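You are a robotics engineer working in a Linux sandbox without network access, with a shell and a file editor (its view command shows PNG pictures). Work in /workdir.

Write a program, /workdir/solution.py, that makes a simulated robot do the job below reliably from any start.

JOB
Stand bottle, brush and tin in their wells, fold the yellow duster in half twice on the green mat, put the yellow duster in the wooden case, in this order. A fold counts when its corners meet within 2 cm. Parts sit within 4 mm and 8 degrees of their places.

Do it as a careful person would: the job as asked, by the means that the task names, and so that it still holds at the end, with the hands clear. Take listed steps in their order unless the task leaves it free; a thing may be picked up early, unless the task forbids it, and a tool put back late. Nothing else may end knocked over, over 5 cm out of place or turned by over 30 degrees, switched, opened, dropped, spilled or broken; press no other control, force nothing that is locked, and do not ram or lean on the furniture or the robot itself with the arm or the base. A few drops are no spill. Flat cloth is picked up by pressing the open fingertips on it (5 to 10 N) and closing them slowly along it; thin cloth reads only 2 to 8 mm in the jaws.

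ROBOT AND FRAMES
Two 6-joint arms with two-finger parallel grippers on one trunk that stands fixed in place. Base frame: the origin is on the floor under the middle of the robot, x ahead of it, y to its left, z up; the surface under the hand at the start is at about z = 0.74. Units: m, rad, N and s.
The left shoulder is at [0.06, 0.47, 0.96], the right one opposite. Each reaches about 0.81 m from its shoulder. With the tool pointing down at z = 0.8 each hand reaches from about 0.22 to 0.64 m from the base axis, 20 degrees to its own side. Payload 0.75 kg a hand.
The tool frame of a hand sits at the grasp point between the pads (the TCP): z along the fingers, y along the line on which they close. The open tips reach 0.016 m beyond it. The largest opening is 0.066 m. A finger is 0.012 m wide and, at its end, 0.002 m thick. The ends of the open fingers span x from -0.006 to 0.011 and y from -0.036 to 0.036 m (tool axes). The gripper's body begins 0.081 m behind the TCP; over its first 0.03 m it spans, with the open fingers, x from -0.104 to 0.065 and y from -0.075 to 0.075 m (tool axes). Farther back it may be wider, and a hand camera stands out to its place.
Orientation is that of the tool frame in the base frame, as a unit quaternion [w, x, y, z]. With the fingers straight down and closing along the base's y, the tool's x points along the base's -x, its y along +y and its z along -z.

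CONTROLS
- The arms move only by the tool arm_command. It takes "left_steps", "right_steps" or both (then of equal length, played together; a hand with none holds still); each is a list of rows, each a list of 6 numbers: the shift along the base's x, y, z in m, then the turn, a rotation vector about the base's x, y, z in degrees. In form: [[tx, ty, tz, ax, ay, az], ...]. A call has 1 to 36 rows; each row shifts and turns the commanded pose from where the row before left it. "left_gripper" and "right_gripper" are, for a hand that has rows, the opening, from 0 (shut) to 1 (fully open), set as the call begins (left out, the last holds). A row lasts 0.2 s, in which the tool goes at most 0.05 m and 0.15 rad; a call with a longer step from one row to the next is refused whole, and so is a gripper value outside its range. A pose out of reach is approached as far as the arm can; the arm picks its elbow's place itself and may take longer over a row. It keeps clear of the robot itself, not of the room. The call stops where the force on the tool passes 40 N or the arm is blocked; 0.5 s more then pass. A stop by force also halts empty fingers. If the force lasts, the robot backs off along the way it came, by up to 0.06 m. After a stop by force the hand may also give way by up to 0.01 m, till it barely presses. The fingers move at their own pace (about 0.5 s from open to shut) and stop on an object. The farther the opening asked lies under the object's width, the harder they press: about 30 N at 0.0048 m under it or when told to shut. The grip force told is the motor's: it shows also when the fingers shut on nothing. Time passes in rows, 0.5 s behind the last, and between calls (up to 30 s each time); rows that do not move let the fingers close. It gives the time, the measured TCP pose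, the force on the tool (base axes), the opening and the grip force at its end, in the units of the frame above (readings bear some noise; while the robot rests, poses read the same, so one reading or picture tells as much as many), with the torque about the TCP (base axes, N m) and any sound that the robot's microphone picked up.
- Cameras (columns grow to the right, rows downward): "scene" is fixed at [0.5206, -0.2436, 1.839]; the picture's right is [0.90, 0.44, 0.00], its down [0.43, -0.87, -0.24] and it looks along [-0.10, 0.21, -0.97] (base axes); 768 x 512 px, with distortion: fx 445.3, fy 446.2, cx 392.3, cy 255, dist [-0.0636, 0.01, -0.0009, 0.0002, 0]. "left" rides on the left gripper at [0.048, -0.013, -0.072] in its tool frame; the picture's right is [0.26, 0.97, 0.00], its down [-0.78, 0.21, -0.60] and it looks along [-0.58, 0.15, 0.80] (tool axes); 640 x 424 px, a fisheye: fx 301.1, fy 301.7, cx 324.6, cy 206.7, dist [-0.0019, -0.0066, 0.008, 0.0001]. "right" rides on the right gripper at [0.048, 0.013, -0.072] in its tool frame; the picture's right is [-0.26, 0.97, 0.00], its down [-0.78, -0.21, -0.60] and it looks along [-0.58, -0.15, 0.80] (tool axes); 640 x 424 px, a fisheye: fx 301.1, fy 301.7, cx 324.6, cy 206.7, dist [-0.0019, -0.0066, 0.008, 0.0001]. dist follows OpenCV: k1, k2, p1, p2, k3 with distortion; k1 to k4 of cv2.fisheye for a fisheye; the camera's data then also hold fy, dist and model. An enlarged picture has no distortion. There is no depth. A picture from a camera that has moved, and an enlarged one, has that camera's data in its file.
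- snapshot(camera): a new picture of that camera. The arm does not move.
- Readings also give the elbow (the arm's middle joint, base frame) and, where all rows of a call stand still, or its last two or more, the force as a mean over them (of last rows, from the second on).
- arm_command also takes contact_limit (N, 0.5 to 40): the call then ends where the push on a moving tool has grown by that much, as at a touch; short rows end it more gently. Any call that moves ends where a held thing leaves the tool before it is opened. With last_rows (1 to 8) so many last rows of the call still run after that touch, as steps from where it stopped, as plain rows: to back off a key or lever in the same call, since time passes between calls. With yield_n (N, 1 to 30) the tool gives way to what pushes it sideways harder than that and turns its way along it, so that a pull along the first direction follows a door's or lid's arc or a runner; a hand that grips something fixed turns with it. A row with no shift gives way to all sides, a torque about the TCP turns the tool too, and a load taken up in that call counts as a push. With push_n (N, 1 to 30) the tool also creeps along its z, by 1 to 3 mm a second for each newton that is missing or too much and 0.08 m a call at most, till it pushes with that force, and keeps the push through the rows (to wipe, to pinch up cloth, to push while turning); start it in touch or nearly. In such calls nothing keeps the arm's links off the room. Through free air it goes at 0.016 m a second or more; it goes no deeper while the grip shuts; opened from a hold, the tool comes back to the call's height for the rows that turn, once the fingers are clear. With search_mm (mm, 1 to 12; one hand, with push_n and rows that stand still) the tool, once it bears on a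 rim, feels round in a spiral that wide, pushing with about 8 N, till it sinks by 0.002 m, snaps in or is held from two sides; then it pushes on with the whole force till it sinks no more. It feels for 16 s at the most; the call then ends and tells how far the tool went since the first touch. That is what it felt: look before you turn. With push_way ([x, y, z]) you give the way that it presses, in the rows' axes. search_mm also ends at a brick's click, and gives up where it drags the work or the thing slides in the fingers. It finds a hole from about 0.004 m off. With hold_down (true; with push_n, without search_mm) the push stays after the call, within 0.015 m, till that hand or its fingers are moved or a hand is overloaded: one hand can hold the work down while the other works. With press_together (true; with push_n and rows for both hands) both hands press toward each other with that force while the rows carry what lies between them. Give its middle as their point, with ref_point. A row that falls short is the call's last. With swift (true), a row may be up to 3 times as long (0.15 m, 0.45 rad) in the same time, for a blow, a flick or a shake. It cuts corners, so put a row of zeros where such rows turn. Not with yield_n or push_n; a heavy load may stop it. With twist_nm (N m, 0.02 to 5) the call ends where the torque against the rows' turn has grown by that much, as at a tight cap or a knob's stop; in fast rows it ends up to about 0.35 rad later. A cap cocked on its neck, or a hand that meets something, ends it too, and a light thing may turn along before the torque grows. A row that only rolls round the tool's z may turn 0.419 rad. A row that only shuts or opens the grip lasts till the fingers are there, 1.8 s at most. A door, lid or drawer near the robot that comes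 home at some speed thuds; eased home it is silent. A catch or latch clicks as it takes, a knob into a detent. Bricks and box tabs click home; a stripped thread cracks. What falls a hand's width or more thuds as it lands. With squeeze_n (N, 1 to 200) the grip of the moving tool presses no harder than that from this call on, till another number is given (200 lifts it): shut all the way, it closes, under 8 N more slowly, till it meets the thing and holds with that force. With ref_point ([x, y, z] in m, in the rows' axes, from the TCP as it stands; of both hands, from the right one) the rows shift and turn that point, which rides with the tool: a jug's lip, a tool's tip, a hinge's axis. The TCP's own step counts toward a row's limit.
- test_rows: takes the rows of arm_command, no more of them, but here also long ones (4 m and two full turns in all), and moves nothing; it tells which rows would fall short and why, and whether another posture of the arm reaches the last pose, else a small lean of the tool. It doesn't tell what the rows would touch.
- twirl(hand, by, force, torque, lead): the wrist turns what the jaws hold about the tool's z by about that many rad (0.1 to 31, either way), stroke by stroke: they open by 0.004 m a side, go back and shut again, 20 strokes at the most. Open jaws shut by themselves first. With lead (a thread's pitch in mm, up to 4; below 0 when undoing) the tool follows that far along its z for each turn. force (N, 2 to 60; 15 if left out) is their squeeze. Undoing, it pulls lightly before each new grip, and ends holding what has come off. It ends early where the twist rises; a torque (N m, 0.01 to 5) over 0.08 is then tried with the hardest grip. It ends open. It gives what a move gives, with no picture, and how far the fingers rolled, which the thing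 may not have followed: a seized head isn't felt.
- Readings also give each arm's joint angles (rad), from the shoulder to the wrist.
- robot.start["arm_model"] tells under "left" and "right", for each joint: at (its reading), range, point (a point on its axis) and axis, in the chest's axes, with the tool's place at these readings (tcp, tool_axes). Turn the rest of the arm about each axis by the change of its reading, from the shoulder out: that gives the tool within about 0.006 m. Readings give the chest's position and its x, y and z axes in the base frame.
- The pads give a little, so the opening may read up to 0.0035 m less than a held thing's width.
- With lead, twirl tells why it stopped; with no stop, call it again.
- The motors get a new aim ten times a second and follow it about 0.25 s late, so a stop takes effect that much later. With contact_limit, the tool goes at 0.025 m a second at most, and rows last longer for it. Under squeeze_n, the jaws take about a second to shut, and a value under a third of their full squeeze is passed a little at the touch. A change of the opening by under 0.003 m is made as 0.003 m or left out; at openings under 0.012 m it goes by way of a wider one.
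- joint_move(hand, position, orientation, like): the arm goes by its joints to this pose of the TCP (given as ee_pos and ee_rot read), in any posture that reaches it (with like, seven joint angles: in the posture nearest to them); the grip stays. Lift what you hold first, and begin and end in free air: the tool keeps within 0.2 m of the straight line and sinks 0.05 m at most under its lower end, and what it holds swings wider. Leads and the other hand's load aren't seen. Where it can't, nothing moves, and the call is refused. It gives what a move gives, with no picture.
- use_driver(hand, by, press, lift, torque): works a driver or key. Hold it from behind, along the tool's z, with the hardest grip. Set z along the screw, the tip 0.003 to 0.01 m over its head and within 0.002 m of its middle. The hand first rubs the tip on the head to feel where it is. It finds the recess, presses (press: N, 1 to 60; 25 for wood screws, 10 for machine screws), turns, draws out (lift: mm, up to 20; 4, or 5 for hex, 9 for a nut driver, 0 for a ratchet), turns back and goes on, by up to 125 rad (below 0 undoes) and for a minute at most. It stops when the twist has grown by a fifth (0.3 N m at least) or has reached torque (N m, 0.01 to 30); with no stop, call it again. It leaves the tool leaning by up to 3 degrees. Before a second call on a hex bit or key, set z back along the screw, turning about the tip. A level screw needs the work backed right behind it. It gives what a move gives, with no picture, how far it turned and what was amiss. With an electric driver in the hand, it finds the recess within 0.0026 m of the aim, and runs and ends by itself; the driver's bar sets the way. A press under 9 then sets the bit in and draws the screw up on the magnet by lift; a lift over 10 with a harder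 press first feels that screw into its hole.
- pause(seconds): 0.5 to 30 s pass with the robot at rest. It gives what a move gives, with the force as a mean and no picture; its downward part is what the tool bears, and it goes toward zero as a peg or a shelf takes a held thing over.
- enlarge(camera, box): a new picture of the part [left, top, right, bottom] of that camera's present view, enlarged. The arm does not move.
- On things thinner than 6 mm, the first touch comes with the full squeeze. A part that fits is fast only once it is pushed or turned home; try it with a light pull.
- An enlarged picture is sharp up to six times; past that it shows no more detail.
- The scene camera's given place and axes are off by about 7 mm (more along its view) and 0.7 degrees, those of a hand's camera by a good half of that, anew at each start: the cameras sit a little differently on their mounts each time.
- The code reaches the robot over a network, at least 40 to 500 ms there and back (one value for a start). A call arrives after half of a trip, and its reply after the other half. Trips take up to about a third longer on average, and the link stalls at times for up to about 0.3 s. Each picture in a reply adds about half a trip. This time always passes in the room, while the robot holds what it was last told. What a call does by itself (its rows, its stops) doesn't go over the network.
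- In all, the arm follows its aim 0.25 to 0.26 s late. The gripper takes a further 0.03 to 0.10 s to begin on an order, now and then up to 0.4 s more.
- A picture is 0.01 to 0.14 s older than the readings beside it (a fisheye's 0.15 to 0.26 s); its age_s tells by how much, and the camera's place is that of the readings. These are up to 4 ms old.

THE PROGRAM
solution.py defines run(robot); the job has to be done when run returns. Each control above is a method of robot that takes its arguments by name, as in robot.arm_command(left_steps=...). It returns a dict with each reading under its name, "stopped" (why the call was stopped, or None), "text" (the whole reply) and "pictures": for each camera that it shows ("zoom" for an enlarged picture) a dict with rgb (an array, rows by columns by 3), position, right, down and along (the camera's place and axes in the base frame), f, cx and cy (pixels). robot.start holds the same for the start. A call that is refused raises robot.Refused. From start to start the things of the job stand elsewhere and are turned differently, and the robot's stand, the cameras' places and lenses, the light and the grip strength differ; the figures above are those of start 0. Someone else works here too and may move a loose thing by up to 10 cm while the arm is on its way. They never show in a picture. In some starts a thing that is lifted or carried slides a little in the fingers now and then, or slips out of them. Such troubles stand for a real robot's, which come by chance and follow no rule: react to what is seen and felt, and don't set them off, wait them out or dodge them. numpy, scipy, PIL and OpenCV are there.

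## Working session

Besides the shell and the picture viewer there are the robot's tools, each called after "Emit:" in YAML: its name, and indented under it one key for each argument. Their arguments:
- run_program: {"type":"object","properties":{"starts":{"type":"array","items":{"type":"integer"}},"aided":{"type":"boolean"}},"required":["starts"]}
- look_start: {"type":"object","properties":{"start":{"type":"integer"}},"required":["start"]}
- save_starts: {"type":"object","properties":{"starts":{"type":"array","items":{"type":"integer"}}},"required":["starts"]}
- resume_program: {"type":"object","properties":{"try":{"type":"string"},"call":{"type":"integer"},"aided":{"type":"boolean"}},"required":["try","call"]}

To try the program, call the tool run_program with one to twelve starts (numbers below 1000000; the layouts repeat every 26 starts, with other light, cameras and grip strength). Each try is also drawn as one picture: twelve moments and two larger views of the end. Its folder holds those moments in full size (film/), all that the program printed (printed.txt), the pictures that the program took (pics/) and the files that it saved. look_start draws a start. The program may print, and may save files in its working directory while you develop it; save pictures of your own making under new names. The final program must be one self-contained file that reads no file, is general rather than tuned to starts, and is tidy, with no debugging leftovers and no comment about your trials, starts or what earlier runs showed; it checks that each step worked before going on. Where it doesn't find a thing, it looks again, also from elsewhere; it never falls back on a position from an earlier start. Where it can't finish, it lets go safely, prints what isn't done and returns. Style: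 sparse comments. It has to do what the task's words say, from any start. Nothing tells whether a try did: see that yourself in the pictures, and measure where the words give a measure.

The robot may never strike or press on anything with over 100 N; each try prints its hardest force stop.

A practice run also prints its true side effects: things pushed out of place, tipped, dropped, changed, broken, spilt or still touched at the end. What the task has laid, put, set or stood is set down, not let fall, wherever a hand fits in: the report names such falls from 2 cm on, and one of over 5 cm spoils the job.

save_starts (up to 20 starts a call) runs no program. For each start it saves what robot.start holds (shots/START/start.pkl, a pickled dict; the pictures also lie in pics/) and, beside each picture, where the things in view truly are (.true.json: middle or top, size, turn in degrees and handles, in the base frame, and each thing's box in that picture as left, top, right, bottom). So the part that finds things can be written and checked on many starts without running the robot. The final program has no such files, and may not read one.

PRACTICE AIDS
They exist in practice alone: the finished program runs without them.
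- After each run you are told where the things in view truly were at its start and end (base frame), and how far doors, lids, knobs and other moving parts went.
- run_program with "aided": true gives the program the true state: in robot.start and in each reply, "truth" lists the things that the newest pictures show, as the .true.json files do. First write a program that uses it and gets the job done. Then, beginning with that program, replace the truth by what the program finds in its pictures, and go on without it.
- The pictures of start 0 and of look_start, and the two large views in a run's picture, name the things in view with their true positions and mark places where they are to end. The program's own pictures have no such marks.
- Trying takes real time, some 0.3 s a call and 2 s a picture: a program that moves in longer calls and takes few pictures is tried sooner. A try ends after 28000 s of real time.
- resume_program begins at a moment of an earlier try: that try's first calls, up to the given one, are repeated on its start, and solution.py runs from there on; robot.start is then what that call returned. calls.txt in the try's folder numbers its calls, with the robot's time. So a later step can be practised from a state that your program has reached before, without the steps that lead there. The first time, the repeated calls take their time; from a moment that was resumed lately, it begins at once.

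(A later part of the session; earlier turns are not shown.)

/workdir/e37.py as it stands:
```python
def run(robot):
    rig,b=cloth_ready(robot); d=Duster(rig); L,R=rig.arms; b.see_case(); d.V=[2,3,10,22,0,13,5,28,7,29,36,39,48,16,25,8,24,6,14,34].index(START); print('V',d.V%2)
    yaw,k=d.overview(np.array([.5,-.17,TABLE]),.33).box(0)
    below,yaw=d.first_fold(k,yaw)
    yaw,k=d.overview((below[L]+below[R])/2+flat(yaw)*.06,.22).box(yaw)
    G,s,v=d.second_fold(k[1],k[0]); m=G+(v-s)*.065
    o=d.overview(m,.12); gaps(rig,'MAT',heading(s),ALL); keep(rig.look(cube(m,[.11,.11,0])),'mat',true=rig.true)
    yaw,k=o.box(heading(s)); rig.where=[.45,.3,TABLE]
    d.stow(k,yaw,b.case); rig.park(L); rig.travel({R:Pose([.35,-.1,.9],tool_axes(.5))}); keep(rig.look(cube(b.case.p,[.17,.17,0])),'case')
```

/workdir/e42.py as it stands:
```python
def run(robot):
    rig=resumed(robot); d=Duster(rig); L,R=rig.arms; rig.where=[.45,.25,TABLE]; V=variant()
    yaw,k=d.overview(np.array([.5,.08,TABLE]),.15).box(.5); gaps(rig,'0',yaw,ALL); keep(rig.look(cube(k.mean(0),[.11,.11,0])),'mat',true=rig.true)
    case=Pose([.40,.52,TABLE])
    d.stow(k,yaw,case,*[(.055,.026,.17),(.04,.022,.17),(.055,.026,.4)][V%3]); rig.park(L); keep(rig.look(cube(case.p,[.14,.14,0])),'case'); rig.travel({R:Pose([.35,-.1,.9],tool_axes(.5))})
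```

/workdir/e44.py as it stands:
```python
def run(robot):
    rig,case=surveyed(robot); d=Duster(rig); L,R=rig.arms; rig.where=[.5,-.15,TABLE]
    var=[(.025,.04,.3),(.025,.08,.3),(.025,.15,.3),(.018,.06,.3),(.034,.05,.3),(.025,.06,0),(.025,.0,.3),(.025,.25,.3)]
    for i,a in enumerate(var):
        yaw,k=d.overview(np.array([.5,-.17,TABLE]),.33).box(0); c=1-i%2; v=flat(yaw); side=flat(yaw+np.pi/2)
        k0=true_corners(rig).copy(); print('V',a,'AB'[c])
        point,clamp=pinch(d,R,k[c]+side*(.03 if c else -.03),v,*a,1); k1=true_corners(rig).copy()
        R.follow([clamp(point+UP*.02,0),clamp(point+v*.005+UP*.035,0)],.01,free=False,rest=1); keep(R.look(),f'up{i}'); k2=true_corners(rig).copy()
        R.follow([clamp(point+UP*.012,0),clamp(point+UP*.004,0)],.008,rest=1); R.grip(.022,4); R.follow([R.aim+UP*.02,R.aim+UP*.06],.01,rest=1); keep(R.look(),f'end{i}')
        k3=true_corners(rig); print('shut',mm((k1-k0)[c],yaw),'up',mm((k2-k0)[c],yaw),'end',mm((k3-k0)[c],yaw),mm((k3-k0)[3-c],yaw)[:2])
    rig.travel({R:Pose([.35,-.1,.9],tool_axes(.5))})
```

```bash
cd /workdir && wc -l src/*.py dev.py rs.py tail.py pin.py e37.py e42.py e43.py e44.py p2.py p3.py && cat mk.sh && cat src/a_geom.py src/b_arm.py
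```

```text
  175 src/a_geom.py
  253 src/b_arm.py
  273 src/c_fit.py
  155 src/d_survey.py
  140 src/e_parts.py
  410 src/f_cloth.py
  327 src/g_wells.py
   72 dev.py
   15 rs.py
   14 tail.py
   18 pin.py
    9 e37.py
    5 e42.py
   27 e43.py
   11 e44.py
   14 p2.py
   22 p3.py
 1940 total
#!/bin/bash
cd /workdir; cat src/[a-y]_*.py dev.py "$@" tail.py > solution.py; python3 -m py_compile solution.py
import cv2
import numpy as np
from scipy.optimize import least_squares
from scipy.spatial.transform import Rotation

TABLE = 0.74
UP = np.array([0.0, 0.0, 1.0])
SHOULDER = {"left": np.array([0.06, 0.47, 0.96]), "right": np.array([0.06, -0.47, 0.96])}
UPPER_ARM, ELBOW_KINK = np.hypot(0.3, 0.06), np.arctan2(0.06, 0.3)
FOREARM, HAND = 0.3, 0.1997


class Trouble(Exception):
    """A step that could not be done."""


# ---------------------------------------------------------------- geometry

def unit(v):
    return v / (np.linalg.norm(v, axis=-1, keepdims=True) + 1e-12)


def norm(v):
    return np.linalg.norm(v, axis=-1)


def rot(v):
    return cv2.Rodrigues(np.asarray(v, float))[0]


def rotvec(R):
    return Rotation.from_matrix(R).as_rotvec()


def rot_y(a):
    c, s = np.cos(a), np.sin(a)
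    return np.array([[c, 0, s], [0, 1, 0], [-s, 0, c]])


def rot_z(a):
    c, s = np.cos(a), np.sin(a)
    return np.array([[c, -s, 0], [s, c, 0], [0, 0, 1]])


def wrap(a, period=2 * np.pi):
    return (a + period / 2) % period - period / 2


def heading(v):
    return np.arctan2(v[1], v[0])


def flat(a):
    return np.array([np.cos(a), np.sin(a), 0.0])


def at_height(p, z):
    return np.array([p[0], p[1], z])


class Pose:
    def __init__(self, p=(0, 0, 0), R=np.eye(3)):
        self.p, self.R = np.array(p, float), np.array(R, float)

    def __matmul__(self, other):
        if isinstance(other, Pose):
            return Pose(self.p + self.R @ other.p, self.R @ other.R)
        return np.asarray(other, float) @ self.R.T + self.p

    def __add__(self, shift):
        return Pose(self.p + shift, self.R)

    def __sub__(self, shift):
        return Pose(self.p - shift, self.R)

    def inv(self):
        return Pose(-self.R.T @ self.p, self.R.T)

    def nudged(self, x):
        return Pose(self.p + x[:3], rot(x[3:6]) @ self.R)

    def gap(self, other):
        return np.r_[other.p - self.p, rotvec(other.R @ self.R.T)]

    def toward(self, other, t):
        return self.nudged(self.gap(other) * t)

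    @property
    def yaw(self):
        return heading(self.R[:, 0])

    @property
    def lean(self):
        return np.arccos(np.clip(self.R[2, 2], -1, 1))


def tool_axes(yaw, tilt=0.0):
    """Fingers closing level and across the heading yaw, leaning toward it by tilt."""
    return rot_z(yaw) @ rot_y(-tilt) @ np.diag([-1.0, 1.0, -1.0])


def forward(side, q):
    R = rot_z(q[0])
    p = SHOULDER[side] + R @ rot_y(q[1]) @ [0.06, 0, 0.3]
    R = R @ rot_y(q[1] + q[2])
    p = p + R[:, 2] * FOREARM
    R = R @ rot_z(q[3]) @ rot_y(q[4]) @ rot_z(q[5])
    return Pose(p + R[:, 2] * HAND, R)


def inverse(side, pose):
    """Joint angles for a pose; out of reach, those of the stretched arm."""
    w = pose.p - pose.R[:, 2] * HAND - SHOULDER[side]
    waist, r = heading(w), np.hypot(w[0], w[1])
    bend = np.arccos(np.clip((w @ w - UPPER_ARM ** 2 - FOREARM ** 2) / (2 * UPPER_ARM * FOREARM), -1, 1))
    lift = np.arctan2(r, w[2]) - np.arctan2(FOREARM * np.sin(bend), UPPER_ARM + FOREARM * np.cos(bend))
    M = (rot_z(waist) @ rot_y(lift + bend)).T @ pose.R
    return np.array([waist, lift - ELBOW_KINK, bend + ELBOW_KINK, np.arctan2(M[1, 2], M[0, 2]),
                     np.arccos(np.clip(M[2, 2], -1, 1)), np.arctan2(M[2, 1], -M[2, 0])])


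class Picture:
    def __init__(self, data):
        self.rgb = np.asarray(data["rgb"])
        u, _, v = np.linalg.svd(np.array([data["right"], data["down"], data["along"]], float).T)
        self.told = self.pose = Pose(data["position"], u @ v)
        self.focal = np.array([data["f"], data.get("fy", data["f"])], float)
        self.middle = np.array([data["cx"], data["cy"]], float)
        self.model = data.get("model")
        self.dist = np.array(data.get("dist", np.zeros(5)), float)
        self.size = np.array(self.rgb.shape[1::-1])
        self.hidden = np.zeros(self.rgb.shape[:2], np.uint8)

    def project(self, points, pose=None):
        pose = pose or self.pose
        c = (np.asarray(points, float) - pose.p) @ pose.R
        xy, z = c[..., :2], c[..., 2:]
        if self.model == "fisheye":
            r = norm(xy)[..., None] + 1e-12
            t = np.arctan2(r, z)
            xy = xy / r * t * (1 + np.polyval(np.r_[self.dist[3::-1], 0], t * t))
        else:
            xy = xy / np.maximum(z, 1e-3)
            if self.dist.any():
                k1, k2, p1, p2, k3 = self.dist
                r2 = (xy ** 2).sum(-1, keepdims=True)
                skew = 2 * xy * (xy @ [p2, p1])[..., None] + r2 * [p2, p1]
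                xy = xy * (1 + np.polyval([k3, k2, k1, 0], np.minimum(r2, 1.5))) + skew
        return xy * self.focal + self.middle

    def rays(self, pixels):
        pixels = np.asarray(pixels, float)
        q = ((pixels - self.middle) / self.focal).reshape(-1, 1, 2)
        if self.model == "fisheye":
            q = cv2.fisheye.undistortPoints(q, np.eye(3), self.dist[:4])
        elif self.dist.any():
            q = cv2.undistortPoints(q, np.eye(3), self.dist)
        d = np.c_[q.reshape(-1, 2), np.ones(len(q))] @ self.pose.R.T
        return unit(d).reshape(pixels.shape[:-1] + (3,))

    def on_plane(self, pixels, z):
        d = self.rays(pixels)
        return self.pose.p + d * (z - self.pose.p[2]) / np.minimum(d[..., 2:], -1e-3)

    def holds(self, pixels, margin=0):
        inside = ((pixels >= margin) & (pixels <= self.size - 1 - margin)).all(-1)
        if self.model == "fisheye":
            inside &= norm(pixels - self.middle) < 315 - margin
        return inside

    def box(self, points, margin=0):
        uv = self.project(points)
        low = np.clip(uv.min(0) - margin, 0, self.size - 24)
        high = np.clip(uv.max(0) + margin, low + 24, self.size)
        return [int(v) for v in np.r_[low, high]]


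# ---------------------------------------------------------------- arms

JOINT_PLAY = np.array([0.5, 0.5, 1.0, 2.0, 2.0, 3.0]) / 1e3
FULL_OPEN = 0.066


def friction_leads(q):
    """How far the command has to lead joints that turn back, and joints that turn ahead."""
    wrist = UPPER_ARM * np.sin(q[1] + ELBOW_KINK) + FOREARM * np.sin(q[1] + q[2])
    hand = HAND * (np.sin(q[1] + q[2]) * np.cos(q[4]) + np.cos(q[1] + q[2]) * np.sin(q[4]) * np.cos(q[3]))
    return np.array([[-2.0, -3 - 74 * wrist - 23 * hand, -14.0, -3.0, -3.5, -3.5],
                     [1.5, 9 - 26 * wrist - 25 * hand, -1.0, 3.0, 3.5, 3.0]]) / 1e3


def slack(q):
    """How far a posture is from the stretched arm, the straight wrist and the joints' ends (rad)."""
    return min(q[2] - 0.45, 2.95 - q[2], q[4] - 0.28, 2.15 - q[4], 2.9 - abs(q[3]), 3.0 - abs(q[5]), 1.25 - q[1])


def tip_offset(R, width=0.0):
    """From the TCP to the middle of the fingertips, at the height of their lowest corner."""
    tips = np.array([[x, y * width / 2, 0.016] for x in (-0.0015, 0.0085) for y in (-1, 1)]) @ R.T
    return at_height(tips.mean(0), tips[:, 2].min())


def on_tips(point, R, width=0.0):
    return Pose(point - tip_offset(R, width), R)


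class Arm:
    """One arm. Poses and joint angles are the true ones: the readings corrected by the surveyed offsets."""

    def __init__(self, rig, side):
        self.rig, self.side = rig, side
        self.sign = 1 if side == "left" else -1
        self.offsets, self.mount_error = np.zeros(6), np.zeros(6)
        self.mount = self.read.inv() @ Picture(rig.state["pictures"][side]).told
        self.way, self.learned = np.zeros(6), np.zeros((2, 6))
        self.command, self.q, self.rests = self.read, self.joints, 0

    def reading(self, name):
        return self.rig.state[f"{self.side}_{name}"]

    @property
    def read(self):
        w, x, y, z = self.reading("ee_rot")
        return Pose(self.reading("ee_pos"), Rotation.from_quat([x, y, z, w]).as_matrix())

    @property
    def joints(self):
        return inverse(self.side, self.read) + self.offsets

    @property
    def pose(self):
        return forward(self.side, self.joints)

    @property
    def aim(self):
        return forward(self.side, self.q)

    @property
    def width(self):
        return self.reading("grip_width")

    @property
    def tip(self):
        pose = self.pose
        return pose.p + tip_offset(pose.R, self.width)

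    @property
    def camera(self):
        return self.mount.nudged(self.mount_error)

    def rebase(self, learn=True):
        """Take up the path from where the arm has got to; a free arm also shows its friction."""
        self.q = self.joints
        back, ahead = friction_leads(self.q)
        if learn and np.abs(self.way[1:3]).min() == 1:
            self.rests += 1
            due = forward(self.side, self.q - self.offsets + back + (ahead - back) * (self.way + 1) / 2)
            self.command = self.command.toward(due, 1 / self.rests)
        lead = inverse(self.side, self.command) + self.offsets - self.q
        back, ahead = np.array([back, ahead]) + self.learned
        way = 2 * (lead - back) / np.maximum(ahead - back, 1e-3) - 1
        if learn:
            way = np.where(np.abs(self.way) == 1, self.way * 2, way)
            self.learned += [(way < -1) * (lead - back), (way > 1) * (lead - ahead)]
            wider, most = self.learned[1] - self.learned[0], 0.4 * np.diff(friction_leads(self.q), axis=0)[0]
            excess = wider - np.clip(wider, -most, most)
            self.learned += [excess * (way >= 0), -excess * (way < 0)]
        self.way = np.clip(way, -1, 1)

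    def resync(self):
        self.command, self.rests = self.read, 1
        self.learned[:] = 0
        self.rebase(learn=False)

    def commands(self, path):
        out = []
        for q in path:
            self.way = np.clip(self.way + (q - self.q) / JOINT_PLAY, -1, 1)
            self.q = q
            back, ahead = friction_leads(q) + self.learned
            out.append(forward(self.side, q - self.offsets + back + (ahead - back) * (self.way + 1) / 2))
        return out

    def reach(self, point, R, width=0.0, quiet=False):
        """A pose with the fingertips at the point, leaning away from R only as far as the reach demands."""
        axis = np.cross(UP, flat(heading(SHOULDER[self.side] - point)))
        best, most = None, -np.inf
        for lean in sorted(np.arange(-0.4, 0.85, 0.025), key=abs):
            pose = on_tips(point, rot(axis * lean) @ R, width)
            room = slack(inverse(self.side, pose))
            if room > 0.12:
                return pose
            if room > most:
                best, most = pose, room
        quiet or print('out of reach', self.side, point, most)  #dev
        return best

    def swing(self, pose, step=0.04):
        """Joint path straight through joint space."""
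        goal = inverse(self.side, pose)
        fine = [forward(self.side, q) for q in np.linspace(self.q, goal, 9)]
        gaps = np.array([a.gap(b) for a, b in zip(fine, fine[1:])])
        n = int(8 * max(norm(gaps[:, :3]).max() / step, norm(gaps[:, 3:]).max() / min(0.13, 4 * step))) + 1
        return list(np.linspace(self.q, goal, n + 1)[1:])

    def follow(self, poses, step=0.04, **options):
        return self.rig.move({self: poses}, step, **options)

    def grip(self, width, rows=1, **options):
        return self.rig.play({self: [self.q] * rows}, grips={self: width}, **options)

    def look(self):
        pic = Picture(self.rig.robot.snapshot(camera=self.side)["pictures"][self.side])
        pic.q = inverse(self.side, pic.told @ self.mount.inv())
        pic.tool = forward(self.side, pic.q + self.offsets)
        pic.pose = pic.tool @ self.camera
        pic.hidden = finger_mask(pic, self.width)
        return pic


class Rig:
    def __init__(self, robot):
        self.robot, self.state = robot, robot.start
        self.left, self.right = self.arms = Arm(self, "left"), Arm(self, "right")
        self.overview = Picture(robot.start["pictures"]["scene"])

    def send(self, rows, grips=None, **options):
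        """Run rows of [shift, turn]; returns why they were stopped, or None."""
        options.update({arm.side + "_gripper": float(np.clip(w / FULL_OPEN, 0, 1)) for arm, w in (grips or {}).items()})
        steps = {arm.side + "_steps": [[round(float(v), 7) for v in np.r_[g[:3], np.degrees(g[3:])]] for g in gaps]
                 for arm, gaps in rows.items()}
        for i in range(0, len(next(iter(rows.values()))), 36):
            self.state = self.robot.arm_command(**{name: r[i:i + 36] for name, r in steps.items()}, **options)
            if self.state["stopped"]:
                print('STOP', self.state["stopped"][11:90])  #dev
                for arm in rows:
                    arm.resync()
                return self.state["stopped"]
        return None

    def play(self, paths, rest=0, holding=False, **options):
        """Run joint paths side by side. Unless something is held, go on where a thing leaves the fingers."""
        n = max(len(path) for path in paths.values()) + rest
        paths = {arm: path + path[-1:] * (n - len(path)) for arm, path in paths.items()}
        for _ in range(3):
            rows = {arm: [] for arm in paths}
            for poses in zip(*[arm.commands(path) for arm, path in paths.items()]):
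                gaps = [arm.command.gap(pose) for arm, pose in zip(paths, poses)]
                parts = int(max(max(norm(g[:3]) / 0.049, norm(g[3:]) / 0.147) for g in gaps)) + 1
                for arm, pose, gap in zip(paths, poses, gaps):
                    rows[arm] += [gap / parts] * parts
                    arm.command = pose
            stop = self.send(rows, **options)
            if not stop or holding or "left the tool" not in stop:
                break
            done = sum(norm(np.array(path) - arm.q) for arm, path in paths.items()).argmin()
            paths = {arm: path[done:] for arm, path in paths.items()}
        return stop

    def move(self, routes, step=0.03, free=True, **options):
        """Straight lines through the poses, the arms keeping in step."""
        if free:
            for arm in routes:
                arm.rebase()
        paths, last = {arm: [] for arm in routes}, [arm.aim for arm in routes]
        for poses in zip(*routes.values()):
            gaps = [a.gap(b) for a, b in zip(last, poses)]
            n = int(max(max(norm(g[:3]) / step, norm(g[3:]) / 0.1) for g in gaps)) + 1
            for arm, start, gap in zip(routes, last, gaps):
                paths[arm] += [inverse(arm.side, start.nudged(gap * (i + 1) / n)) for i in range(n)]
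            last = poses
        return self.play(paths, **options)

    def nudge(self, gaps, n=2, rest=1, **options):
        """Shift and turn the commands as they stand, keeping the press of arms that are in touch."""
        gaps = {arm: np.r_[gap, np.zeros(6 - len(gap))] for arm, gap in gaps.items()}
        n = max(n, int(max(max(norm(g[:3]) / 0.04, norm(g[3:]) / 0.12) for g in gaps.values())) + 1)
        for arm, gap in gaps.items():
            arm.command, arm.q = arm.command.nudged(gap), inverse(arm.side, arm.aim.nudged(gap))
        return self.send({arm: [gap / n] * n + [0 * gap] * rest for arm, gap in gaps.items()}, **options)

    def settle(self, goals, within=0.002, tries=2, **options):
        for _ in range(tries):
            if max(norm(arm.pose.p - pose.p) for arm, pose in goals.items()) > within:
                self.move({arm: [pose] for arm, pose in goals.items()}, 0.008, **options)

    def land(self, goals, press, grips=None):
        """Set the fingertips down at the goals, make sure that they touch, and press by aiming deeper."""
        self.move({arm: [pose + UP * 0.035, pose + UP * 0.014] for arm, pose in goals.items()}, grips=grips)
        self.move({arm: [pose + UP * 0.012, pose + UP * 0.004] for arm, pose in goals.items()}, 0.004)
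        for arm in goals:
            arm.rebase()
        self.nudge({arm: arm.pose.gap(pose) for arm, pose in goals.items()}, 3, 1)
        sinking = list(goals)
        for _ in range(4):
            heights = {arm: arm.tip[2] for arm in sinking}
            self.nudge({arm: -UP * press for arm in sinking}, 2, 1)
            print('land', ['%.1f>%.1f F%.0f' % ((z - TABLE) * 1e3, (a.tip[2] - TABLE) * 1e3, a.reading('force')[2]) for a, z in heights.items()])  #dev
            sinking = [arm for arm, z in heights.items() if z - arm.tip[2] > 0.25 * press]
            if not sinking:
                break

    def lift(self, arms, height, **options):
        for arm in arms:
            arm.q = arm.joints
        self.move({arm: [arm.aim + UP * 0.004, arm.aim + UP * 0.012] for arm in arms}, 0.006, False, **options)
        return self.move({arm: [arm.aim + UP * (height - 0.012)] for arm in arms}, 0.02, False, **options)

    def travel(self, goals, step=0.04, **options):
        for arm in goals:
            arm.rebase()
        return self.play({arm: arm.swing(pose, step) for arm, pose in goals.items()}, **options)

    def aside(self, *arms):
        return self.travel({a: Pose([0.3, a.sign * 0.5, 0.98], tool_axes(-a.sign * 0.3)) for a in arms or self.arms})

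    def park(self, *arms, **options):
        return self.travel({a: Pose([0.24, a.sign * 0.66, 1.0], tool_axes(a.sign * 0.3)) for a in arms or self.arms},
                           **options)

    def look(self, points=None):
        """A picture from the scene camera, enlarged on the points if there are any."""
        if points is None:
            pic = Picture(self.robot.snapshot(camera="scene")["pictures"]["scene"])
        else:
            pic = Picture(self.robot.enlarge(camera="scene", box=self.overview.box(points, 3))["pictures"]["zoom"])
        pic.pose = self.overview.pose
        return pic
```

```bash
cd /workdir && cat src/f_cloth.py
```

```text
# ---------------------------------------------------------------- the duster

EIGHTH = np.pi / 4


def clear_of_table(pose, gap=0.012):
    return pose + UP * max(0.0, TABLE + gap - (pose @ HAND_BODY)[:, 2].min())


def opened(mask, size):
    return cv2.morphologyEx(mask.astype(np.uint8), cv2.MORPH_OPEN, np.ones((size, size))) > 0


def grown(mask, size):
    return cv2.dilate(mask.astype(np.uint8), cv2.getStructuringElement(cv2.MORPH_ELLIPSE, (size, size))) > 0


def astride(arm, point, yaw, tilt):
    """The pose nearest to that heading and tilt with both open fingertips on the mat around the point, or None."""
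    options = [(abs(more) + 4 * abs(turn), turn, tilt + more) for turn in np.linspace(-0.3, 0.3, 7)
               for more in np.arange(-0.6, 0.8, 0.04) if tilt + more < 0.8]
    for _, turn, tilt in sorted(options):
        pose = on_tips(point, tool_axes(yaw + turn, tilt), FULL_OPEN)
        if slack(inverse(arm.side, pose)) > 0.09 and room([pose], HAND_BODY, []) > 0.008:
            return pose
    return None


class Outline:
    """The duster's outline on the mat around a point, and which parts of it are truly its edge."""

    def __init__(self, pic, middle, half, z=0.002):
        view = TopView(pic, middle - half, middle + half, TABLE + z, 0.001)
        red, warm, light = sample(tones(cv2.GaussianBlur(pic.rgb, (0, 0), 1)), view.pixels).transpose(2, 0, 1)
        open_view = view.seen & (sample(pic.hidden, view.pixels) == 0)
        green = open_view & (red < -0.08) & (warm > -0.05) & (light > 3.7)
        if green.sum() < 200:
            raise Trouble("the mat is not in sight")
        red, warm, light = (t - np.median(t[green]) for t in (red, warm, light))
        lit = view.seen & (light + (2 * red + warm) / 3 > np.where(open_view, -0.6, 0.1))
        not_mat = lit & (red > 0.06) & (red + warm + 0.6 * light.clip(0) > 0.3)
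        yellow = opened(not_mat & (warm > 1.2 * red - 0.2), 3)
        cloth = opened(yellow | (not_mat & (light > 0.3) & grown(yellow, 13)), 3)
        cloth |= ~grown(~grown(cloth, 15), 15) & (red > 0.06)
        labels = cv2.connectedComponents(cloth.astype(np.uint8))[1]
        worth = np.bincount(labels.ravel(), (warm.clip(0.05, 0.5) * cloth).ravel())
        if worth.max() < 20:
            raise Trouble("the duster is not in sight")
        self.pic = pic  #dev
        self.view, self.mask = view, (labels == worth.argmax()).astype(np.uint8)
        self.area = self.mask.sum() * view.cell ** 2
        rim = max(cv2.findContours(self.mask, cv2.RETR_EXTERNAL, cv2.CHAIN_APPROX_NONE)[0], key=len)[:, 0]
        mat = view.seen & (red < 0.1) & (np.abs(warm) < 0.25) & (light > np.where(open_view, -1.0, -0.5))
        other = opened(~mat & ~cloth, 3) | ~view.seen
        other[[0, -1]] = other[:, [0, -1]] = True
        self.sure = ~grown(other, 7)[rim[:, 1], rim[:, 0]]
        self.points = np.c_[view.low + rim[:, ::-1] * view.cell, np.full(len(rim), TABLE)]

    def box(self, yaw):
        """The heading nearest to yaw of the outline's sides, and its corners from the near left, anticlockwise."""
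        yaw += wrap(np.radians(cv2.minAreaRect(self.points[:, :2].astype(np.float32))[2]) - yaw, np.pi / 2)
        return yaw, np.array([self.points[(self.points @ flat(yaw + k * EIGHTH)).argmax()] for k in (3, -3, -1, 1)])

    def corner(self, near, out, reach=0.035, tucked=False):
        """The corner that points out. Where its tip is tucked under, the place of that tip."""
        offsets, across = self.points - near, np.cross(UP, out)
        ahead = np.where(norm(offsets) < reach, offsets @ out, -1)
        i = ahead.argmax()
        if not self.sure[i] or norm(offsets[i]) > reach - 0.003:
            return None
        sides = (self.points[(ahead > ahead[i] - 0.005) & (norm(offsets - offsets[i]) < 0.04)] - self.points[i]) @ across
        self.blunt = np.ptp(sides) / 2 - 0.005
        if self.blunt < 0.005 or not tucked:
            return self.points[i] + out * 0.001
        return self.points[i] + across * (sides.min() + sides.max()) / 2 - out * self.blunt * 0.7

    def square(self, near, ways, span=(0.015, 0.1), reach=0.03):
        """Where two edges meet that run from about near along the two ways, and how far they are turned."""
        points = self.points[self.sure]
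        corner, turn = near, 0.0
        for width in (reach, 0.012, 0.006, 0.004):
            a, b = (rot_z(turn) @ way for way in ways)
            rows, gaps = [], []
            for k, (along, across) in enumerate([(a, b), (b, a)]):
                run, off = (points - corner) @ along, (points - corner) @ across
                on = (run > span[0]) & (run < span[1]) & (np.abs(off) < width)
                if on.sum() < 12:
                    return None, 0.0
                on &= np.abs(off - np.median(off[on])) < 0.008
                lever = run[on] * (np.cross(UP, along) @ across)
                rows.append(np.c_[np.tile(np.eye(2)[k], (on.sum(), 1)), lever])
                gaps.append(off[on])
            x = np.linalg.lstsq(np.vstack(rows + [[0, 0, 0.05]]), np.concatenate(gaps + [[0]]), rcond=None)[0]
            corner, turn = corner + x[0] * b + x[1] * a, turn + x[2]
        return corner, turn

    def edge(self, near, out, half=0.01, reach=0.04):
        """How far beyond near the edge that faces out lies."""
        offsets = self.points[self.sure] - near
        on = (np.abs(offsets @ np.cross(UP, out)) < half) & (np.abs(offsets @ out) < reach)
        return np.median(offsets[on] @ out) if on.sum() > 5 else None

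    def hem(self, out):
        """The outward heading, near out, of the longest straight piece of the edge, and a point on it."""
        points, options = self.points[self.sure], []
        for yaw in out + np.radians(np.arange(-35, 36)):
            ahead = points @ flat(yaw)
            on = ahead > ahead.max(initial=-1) - 0.006
            options.append((on.sum(), yaw, points[on]))
        count, yaw, points = max(options, key=lambda option: option[0])
        return (yaw, points.mean(0)) if count > 60 else None

    def covered(self, point, radius):
        """The share of a disc that the duster covers."""
        return self.mask[norm(self.view.points[..., :2] - point[:2]) < radius].mean()


class Duster:
    DEPTH = 0.022
    SLACK, WIDE = 0.02, -0.003
    HEM, YAW = np.array([0.402, 0.103, TABLE]), -0.95
    FOLD, SIDE = 0.136, 0.025

    def __init__(self, rig):
        self.rig, self.depth = rig, {arm: self.DEPTH for arm in rig.arms}

    def overview(self, middle, half):
        self.rig.aside()
        return Outline(self.rig.look(corners_of(middle, [half, half, 0])), middle, half)

    def outline(self, arm, near, half=0.12):
        try:
            self.pic = arm.look()  #dev
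            self.o = Outline(self.pic, near, half); return self.o  #dev
            return Outline(arm.look(), near, half)
        except Trouble:
            return None

    def find_corner(self, arm, near, out, reach=0.035, tucked=False):
        outline = self.outline(arm, near)
        return outline and outline.corner(near, out, reach, tucked)

    def scoop(self, goals, press=0.004, opening=FULL_OPEN):
        """Press the open fingers on the mat on both sides of a corner, and close them on it."""
        rig = self.rig
        rig.land(goals, press, {arm: opening for arm in goals})
        for _ in range(3):
            rig.nudge({arm: np.zeros(3) for arm in goals}, 7, 0, grips={arm: 0 for arm in goals}, squeeze_n=30)
            if max(arm.width for arm in goals) < 0.012:
                break
        for arm in goals:
            arm.resync()
        print('scoop', ['%.0f:%.1f' % ((a.tip[2] - TABLE) * 1e3, a.width * 1e3) for a in goals])  #dev

    def around(self, arm, corner, inward, tilt, depth=DEPTH):
        pose = astride(arm, corner + flat(inward) * depth, inward, tilt)
        if pose is None:
            raise Trouble("a corner of the duster is out of reach")
        print('astride %.2f %.2f' % (wrap(heading(-pose.R[:, 0]) - inward), np.arcsin(-pose.R[2, 0])))  #dev
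        return pose

    def holding(self, arm, corner, yaw, back=0.0):
        """The pose of a hand that holds its corner of the hem, with the duster lying toward yaw."""
        inward = yaw - arm.sign * EIGHTH
        return arm.reach(corner + flat(inward) * self.depth[arm], tool_axes(inward, 0.14 - back))

    def hem_ends(self, middle, yaw, width):
        return {arm: middle + flat(yaw + np.pi / 2) * arm.sign * width / 2 for arm in self.rig.arms}

    def carry_hem(self, route, step=0.03, back=0.0, **options):
        routes = {arm: [self.holding(arm, self.hem_ends(middle, yaw, self.width - self.SLACK)[arm], yaw, back)
                        for middle, yaw in route] for arm in self.rig.arms}
        if self.rig.move(routes, step, holding=True, **options) or min(arm.width for arm in routes) < 0.0003:
            raise Trouble("the duster slipped out of a hand")

    def take_hem(self, corners, yaw):
        rig = self.rig
        corners = dict(zip(rig.arms, corners))
        self.depth = {arm: self.DEPTH for arm in corners}
        rig.travel({arm: self.holding(arm, k, yaw) + UP * 0.045 for arm, k in corners.items()},
                   grips={arm: FULL_OPEN for arm in corners}, rest=1)
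        todo, self.width = rig.arms, None
        for _ in range(3):
            for arm in todo:
                seen = self.find_corner(arm, corners[arm], -flat(yaw - arm.sign * EIGHTH), 0.07)
                if seen is None:
                    keep(self.pic, 'nocorner')  #dev
                    raise Trouble("a corner of the duster is not where it was seen")
                corners[arm] = seen
            self.width = self.width or norm(corners[rig.left] - corners[rig.right])
            self.scoop({arm: self.around(arm, corners[arm], yaw - arm.sign * EIGHTH, 0.14) for arm in todo})
            todo = [arm for arm in todo if not 0.0005 < arm.width < 0.008]
            if not todo:
                self.depth = {arm: (arm.tip - k) @ flat(yaw - arm.sign * EIGHTH) for arm, k in corners.items()}
                print('at', [mm(a.tip - k, yaw - a.sign * EIGHTH)[:2] for a, k in corners.items()])  #dev
                return corners[rig.left], corners[rig.right]
            rig.lift(todo, 0.045, grips={arm: FULL_OPEN for arm in todo}, rest=1)
        raise Trouble("the duster's corners could not be picked up")

    def lower_corners(self, middle, yaw):
        """The corners of the half that lies on the mat, if it lies smooth."""
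        rig = self.rig
        self.carry_hem([(middle + flat(yaw) * 0.05 + UP * 0.07, yaw)], 0.015, back=0.3, rest=1)
        outline = self.outline(rig.right, middle, 0.22)
        line = outline and outline.hem(yaw + np.pi)
        if line:
            yaw = line[0] - np.pi
            middle = middle + flat(yaw) * ((line[1] - middle) @ flat(yaw))
        below = {}
        for ahead, aside in [(0.028, 0), (0.022, -0.015), (0.022, 0.015), (0.045, 0)]:
            self.carry_hem([(middle + rot_z(yaw) @ [ahead, aside, 0.05], yaw)], 0.015, back=0.3, rest=1)
            for arm, near in self.hem_ends(middle, yaw, self.width).items():
                if below.get(arm) is None:
                    below[arm] = self.find_corner(arm, near, -flat(yaw - arm.sign * EIGHTH), 0.06, True)
                    keep(self.pic, f'below{arm.side[0]}'); print('blunt %.0f' % (getattr(self.o, 'blunt', 0) * 1e3))  #dev
            if all(k is not None for k in below.values()):
                width = norm(below[rig.left] - below[rig.right])
                k = true_corners(rig); self.k0 = k; print('below', ahead, aside, round(np.degrees(yaw)), mm(middle - self.HEM, yaw)[0], round((width - self.width) * 1e3), [mm(v - k[i], yaw)[:2] for v, i in zip(below.values(), (3, 2))])  #dev
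                return below if -0.03 < width - self.width < 0.012 else None
        print('below?')  #dev
        return None

    def first_fold(self, corners, yaw):
        """Hang the duster from its near corners, lay its lower half down, and bring the held corners back over it."""
        rig = self.rig
        drop = norm(corners[2:].mean(0) - corners[:2].mean(0)) - 1.5 * self.DEPTH
        a, b = self.take_hem(corners[:2], yaw)
        middle = (a + b) / 2
        hem, u, hang = self.HEM, flat(self.YAW), UP * (drop + 0.035)
        self.carry_hem([(middle + UP * 0.025, yaw)], 0.008, free=False)
        self.carry_hem([(middle + drop * (0.25 * flat(yaw) + 0.6 * UP), yaw),
                        ((middle + hem) / 2 + drop * 0.15 * flat(yaw) + hang, (yaw + self.YAW) / 2)])
        for _ in range(4):
            self.carry_hem([(hem - u * 0.08 + hang, self.YAW)], rest=5)
            route = [(-0.06, drop + 0.005), (-0.03, drop - 0.012), (0.01, drop - 0.022), (0.09, drop - 0.05),
                     (0.135, 0.11), (0.135, 0.09)]
            self.carry_hem([(hem + u * ahead + UP * high, self.YAW) for ahead, high in route], 0.02)
            below = self.lower_corners(hem + u * 0.04, self.YAW)
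            if below:
                break
            self.carry_hem([(hem + u * 0.08 + UP * 0.12, self.YAW), (hem + u * 0.06 + hang, self.YAW)])
        else:
            raise Trouble("the duster would not lie smooth")
        middle, across = (below[rig.left] + below[rig.right]) / 2, unit(below[rig.left] - below[rig.right])
        yaw = heading(across) - np.pi / 2
        goals = {rig.left: below[rig.left] - across * 0.001 - flat(yaw) * 0.003,
                 rig.right: below[rig.right] - across * 0.006 - flat(yaw) * 0.005}
        self.carry_hem([(middle + flat(yaw) * 0.01 + UP * 0.035, yaw), (middle + UP * 0.018, yaw)], 0.012)
        rig.settle({arm: self.holding(arm, k + UP * 0.014, yaw) for arm, k in goals.items()})
        rig.move({arm: [self.holding(arm, k + UP * 0.006, yaw)] for arm, k in goals.items()}, 0.006)
        print('off', [mm(a.pose.p - self.holding(a, k + UP * 0.006, yaw).p, yaw) for a, k in goals.items()]); gaps(rig, 'h1', yaw, [(0, 3), (1, 2)])  #dev
        rig.play({arm: [arm.q] * 4 for arm in goals}, grips={arm: 0.02 for arm in goals})
        rig.move({arm: [arm.aim - flat(yaw - arm.sign * EIGHTH) * 0.004 + UP * 0.02, arm.aim + UP * 0.06] for arm in goals},
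                 0.01, False)
        gaps(rig, 'e1', yaw, [(0, 3), (1, 2)]); print('moved', [mm((rig.true - self.k0)[i], yaw)[:2] for i in (3, 2)])  #dev
        return below, yaw

    def peel_route(self, arm, start, pivot, end, s, v, tilt, n=12):
        """The held corner swings about the pivot on a circle that leans toward the spine, turning over as it goes."""
        first, last = Pose(start, arm.aim.R), Pose(start, tool_axes(heading(s - v), -tilt))
        side = v * np.cos(0.58) + UP * np.sin(0.58)
        angles = [np.arctan2((p - pivot) @ v, (pivot - p) @ s) for p in (start, end)]

        def circle(t):
            angle = np.interp(t, [0, 1], angles)
            return pivot + 0.107 * (side * np.sin(angle) - s * np.cos(angle))

        route = []
        for t in np.linspace(0, 1, n + 1)[1:]:
            point = circle(t) + (start - circle(0)) * max(0, 1 - 3 * t) + (end - circle(1)) * max(0, 3 * t - 2)
            point = point + s * 0.025 * np.sin(min(2 * t, 1) * np.pi)
            route.append(clear_of_table(arm.reach(point, first.toward(last, min(1, 1.15 * t)).R)))
        return route

    def take_layers(self, arm, corner, inward):
        """Lift both layers at a corner of the folded duster. Returns where the corner lay."""
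        rig = self.rig
        for attempt in range(4):
            rig.travel({arm: arm.reach(corner + inward * 0.018, tool_axes(heading(inward), 0.2)) + UP * 0.05},
                       grips={arm: FULL_OPEN}, rest=1)
            corner = self.find_corner(arm, corner, -inward)
            if corner is None:
                raise Trouble("a corner of the duster is not where it was seen")
            keep(self.pic, f'before2{attempt}', true=true_corners(rig)); print('stair', mm(rig.true[1] - rig.true[2], heading(inward) + EIGHTH))  #dev
            pose = self.around(arm, corner, heading(inward), 0.75 - 0.15 * attempt, 0.019)
            arm.follow([pose + UP * 0.04])
            self.scoop({arm: pose})
            print('dep', mm(arm.tip - corner, heading(inward))[:2])  #dev
            arm.follow([pose + UP * 0.012], 0.008, free=False)
            arm.follow([pose + inward * 0.005 + UP * 0.03], 0.008, rest=1)
            outline = self.outline(arm, corner)
            keep(self.pic, f'up2{attempt}', true=true_corners(rig), corner=corner); gaps(rig, 'up2 %.2f' % (outline.covered(corner + inward * 0.014, 0.008) if outline else -1), heading(inward), [(1, 2)])  #dev
            if arm.width > 0.0005 and (outline is None or outline.covered(corner + inward * 0.014, 0.008) < 0.5):
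                return corner
            arm.follow([pose + inward * 0.008 + UP * 0.006], 0.008)
            arm.grip(0.02, 4)
            arm.follow([arm.aim + UP * 0.02, arm.aim + UP * 0.05], 0.01)
        raise Trouble("the two layers of the duster could not be picked up together")

    def from_above(self, near, *ways):
        try:
            outline = Outline(self.rig.look(corners_of(near, [0.1, 0.1, 0])), near, 0.1)
        except Trouble:
            return None
        return outline.square(near, ways, (0.015, 0.07))[0]

    def second_fold(self, corner, target):
        rig, arm, watcher = self.rig, self.rig.left, self.rig.right
        s = unit(target - corner)
        v = np.cross(s, UP)
        rig.travel({arm: arm.reach(target + (v - s) * 0.03 + UP * 0.08, tool_axes(heading(v - s), 0.1))},
                   grips={arm: FULL_OPEN}, rest=1)
        outline = self.outline(arm, target, 0.14)
        seen = outline and outline.square(target, (-s, v))[0]
        target = target if seen is None else seen
        k = true_corners(rig); keep(self.pic, 'tgt', true=k, target=target, s=s, v=v); print('G', seen is not None, mm(target - k[3], heading(s))[:2], mm(target - k[0], heading(s))[:2])  #dev
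        rig.travel({arm: arm.reach(corner + unit(s + v) * 0.018, tool_axes(heading(s + v), 0.2)) + UP * 0.05})
        before = self.from_above(target, -s, v)
        F = corner + v * 0.125; f0 = self.from_above(F, s, -v)  #dev
        corner = self.take_layers(arm, corner, unit(s + v))
        after = self.from_above(target, -s, v)
        f1 = self.from_above(F, s, -v); print('F', None if f0 is None or f1 is None else mm(f1 - f0, heading(s))[:2])  #dev
        print('shift', None if before is None or after is None else mm(after - before, heading(s))[:2], mm(rig.true[3] - k[3], heading(s))[:2])  #dev
        shift = v * -0.006 - s * 0.012 if before is None or after is None else after - before
        target = target + shift
        s = unit(target - corner)
        v = np.cross(s, UP)
        out = unit(s - v)
        route = self.peel_route(arm, corner + unit(s + v) * 0.02 + UP * 0.012, (corner + target) / 2,
                                target - s * 0.055 + v * 0.038 + UP * 0.035, s, v, 0.8)
        ends = [(0.010 - 1.5 * shift @ s, 0.033, 0.03)]
        arm.follow(route, 0.015)
        arm.follow([clear_of_table(on_tips(target - s * a + v * b + UP * h, route[-1].R), 0.006) for a, b, h in ends], 0.005, rest=1)
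        gaps(rig, 'held', heading(s), ALL); print('tip', mm(arm.tip - rig.true[3], heading(s))); keep(rig.look(cube(target + (v - s) * .065, [.11, .11, 0])), 'held')  #dev
        at = arm.aim
        arm.grip(0.024, 6)
        arm.follow([at + out * 0.03 + UP * 0.003, at + out * 0.045 + UP * 0.025, at + out * 0.05 + UP * 0.07], 0.008)
        gaps(rig, 'e2', heading(s), ALL); keep(rig.look(cube(target + (v - s) * .065, [.11, .11, 0])), 'e2')  #dev
        self.smooth(target, out)
        gaps(rig, 'iron', heading(s), ALL); keep(rig.look(cube(target + (v - s) * .065, [.11, .11, 0])), 'iron')  #dev
        self.pat(arm, target, out)
        return target, s, v

    def smooth(self, corner, out):
        """One fingertip pins the layers while the other strokes their tips outward."""
        rig, arm = self.rig, self.rig.left
        self.skew, pin = 0.0, corner - out * 0.055
        pose = self.clamp(pin + UP * 0.004, -out, 0.013, -0.09)
        rig.travel({arm: pose + UP * 0.06}, grips={arm: 0.013})
        rig.land({arm: pose}, 0.002)
        pin = arm.tip - out * arm.width / 2
        for opening in np.linspace(0.013, 0.064, 7)[1:]:
            ahead = (pin - arm.tip) @ out + opening / 2
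            rig.nudge({arm: out * np.clip(ahead, 0, 0.008) + UP * 0.0004}, 1, 0, grips={arm: opening})
        print('pin', mm(arm.tip - out * arm.width / 2 - pin, heading(out)), arm.reading('force'))  #dev
        rig.lift([arm], 0.06)

    def pat(self, arm, corner, out):
        """Press the turned-up tips down."""
        axes = tool_axes(heading(-out))
        self.rig.travel({arm: arm.reach(corner - out * 0.03 + UP * 0.07, axes)}, grips={arm: 0})
        for inside in (0.028, 0.014):
            pose = arm.reach(corner - out * inside, axes)
            arm.follow([pose + UP * 0.03, pose - UP * 0.001], 0.008, rest=1)
            arm.follow([pose + UP * 0.03], 0.01, free=False)
        arm.follow([arm.aim + UP * 0.05])

    def clamp(self, point, inward, width=0.0, tilt=0.17):
        """The left hand's pose across the folded edge, with its inner fingertip at the point."""
        across = rot_z(-self.skew) @ inward
        lean = rot(np.cross(across, UP) * tilt)
        return self.rig.left.reach(point - lean @ across * width / 2, lean @ tool_axes(heading(across) + np.pi / 2))

    def stow(self, k, yaw, case, aside=0.055, depth=0.026, tilt=0.17):
        """Pinch the open side and draw the duster over the wall into the case."""
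        rig, arm = self.rig, self.rig.left
        s, v = flat(yaw), flat(yaw - np.pi / 2)
        edge, width, self.skew = k[3] - s * aside, depth + 0.014, 0.0
        rig.travel({arm: self.clamp(edge + v * (depth - 0.01) + UP * 0.05, v, width, tilt)}, grips={arm: width}, rest=1)
        outline = self.outline(arm, edge)
        point = edge + v * (depth - ((outline and outline.edge(edge, -v, 0.02)) or 0))
        keep(self.pic, 'before3')  #dev
        rig.land({arm: self.clamp(point + UP * width * np.sin(tilt), v, width, tilt)}, 0.003)
        for opening in [*np.linspace(width, 0.009, 7)[1:], 0.0]:
            ahead = (point - arm.tip) @ v - max(opening, 0.004) / 2 + 0.001
            rig.nudge({arm: v * np.clip(ahead, 0, 0.008)}, 2, 1, grips={arm: opening})
        rig.nudge({arm: np.zeros(3)}, 2, 0)
        arm.resync()
        keep(arm.look(), 'shut3'); gaps(rig, 'shut %.1f' % (arm.width * 1e3), yaw, ALL)  #dev
        arm.follow([self.clamp(point - v * 0.005 + UP * 0.02, v, 0, tilt), self.clamp(point - v * 0.025 + UP * 0.04, v, 0, 0.3)],
                   0.01, free=False, holding=True, rest=1)
        keep(arm.look(), 'up3'); gaps(rig, 'up', yaw, ALL)  #dev
        way, middle = case.R[:, 1], case @ [-0.025, 0, 0]
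        route, at, facing = [], point - v * 0.025, heading(-v)
        profile = np.array([(-0.18, 0.04, 0.3), (-0.12, 0.05, 0.45), (0.0, 0.05, 0.45), (0.035, 0.045, 0.35), (0.05, 0.016, 0.2)])
        while (at - middle) @ way < 0.035:
            lead = np.clip(wrap(heading(middle + way * ((at - middle) @ way + 0.09) - at) - facing, 2 * np.pi), -0.9, 0.9)
            at, facing = at + flat(facing + lead) * 0.01, facing + 0.01 * np.sin(lead) / 0.085
            high, lean = (np.interp((at - middle) @ way, profile[:, 0], profile[:, i]) for i in (1, 2))
            route.append(self.clamp(at + UP * high, -flat(facing), 0, lean))
            if (at - middle) @ way > -0.16 and not hasattr(self, 'f'): self.f = len(route), facing  #dev
        arm.follow(route[:self.f[0]], 0.012, holding=True, rest=1); route = route[self.f[0]:]  #dev
        gaps(rig, 'turned', self.f[1] - np.pi / 2, ALL); keep(rig.look(cube(arm.tip - way * .05, [.12, .12, 0])), 'turned')  #dev
        arm.follow(route + [self.clamp(middle + way * 0.05 + UP * 0.016, -way, 0, 0.2)], 0.012, holding=True, rest=1)
        keep(arm.look(), 'in'); gaps(rig, 'in', case.yaw, ALL)  #dev
        arm.grip(0.022, 5)
        arm.follow([arm.aim + UP * 0.02, arm.aim + UP * 0.09], 0.01)
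        gaps(rig, 'CASE', case.yaw, ALL)  #dev
```

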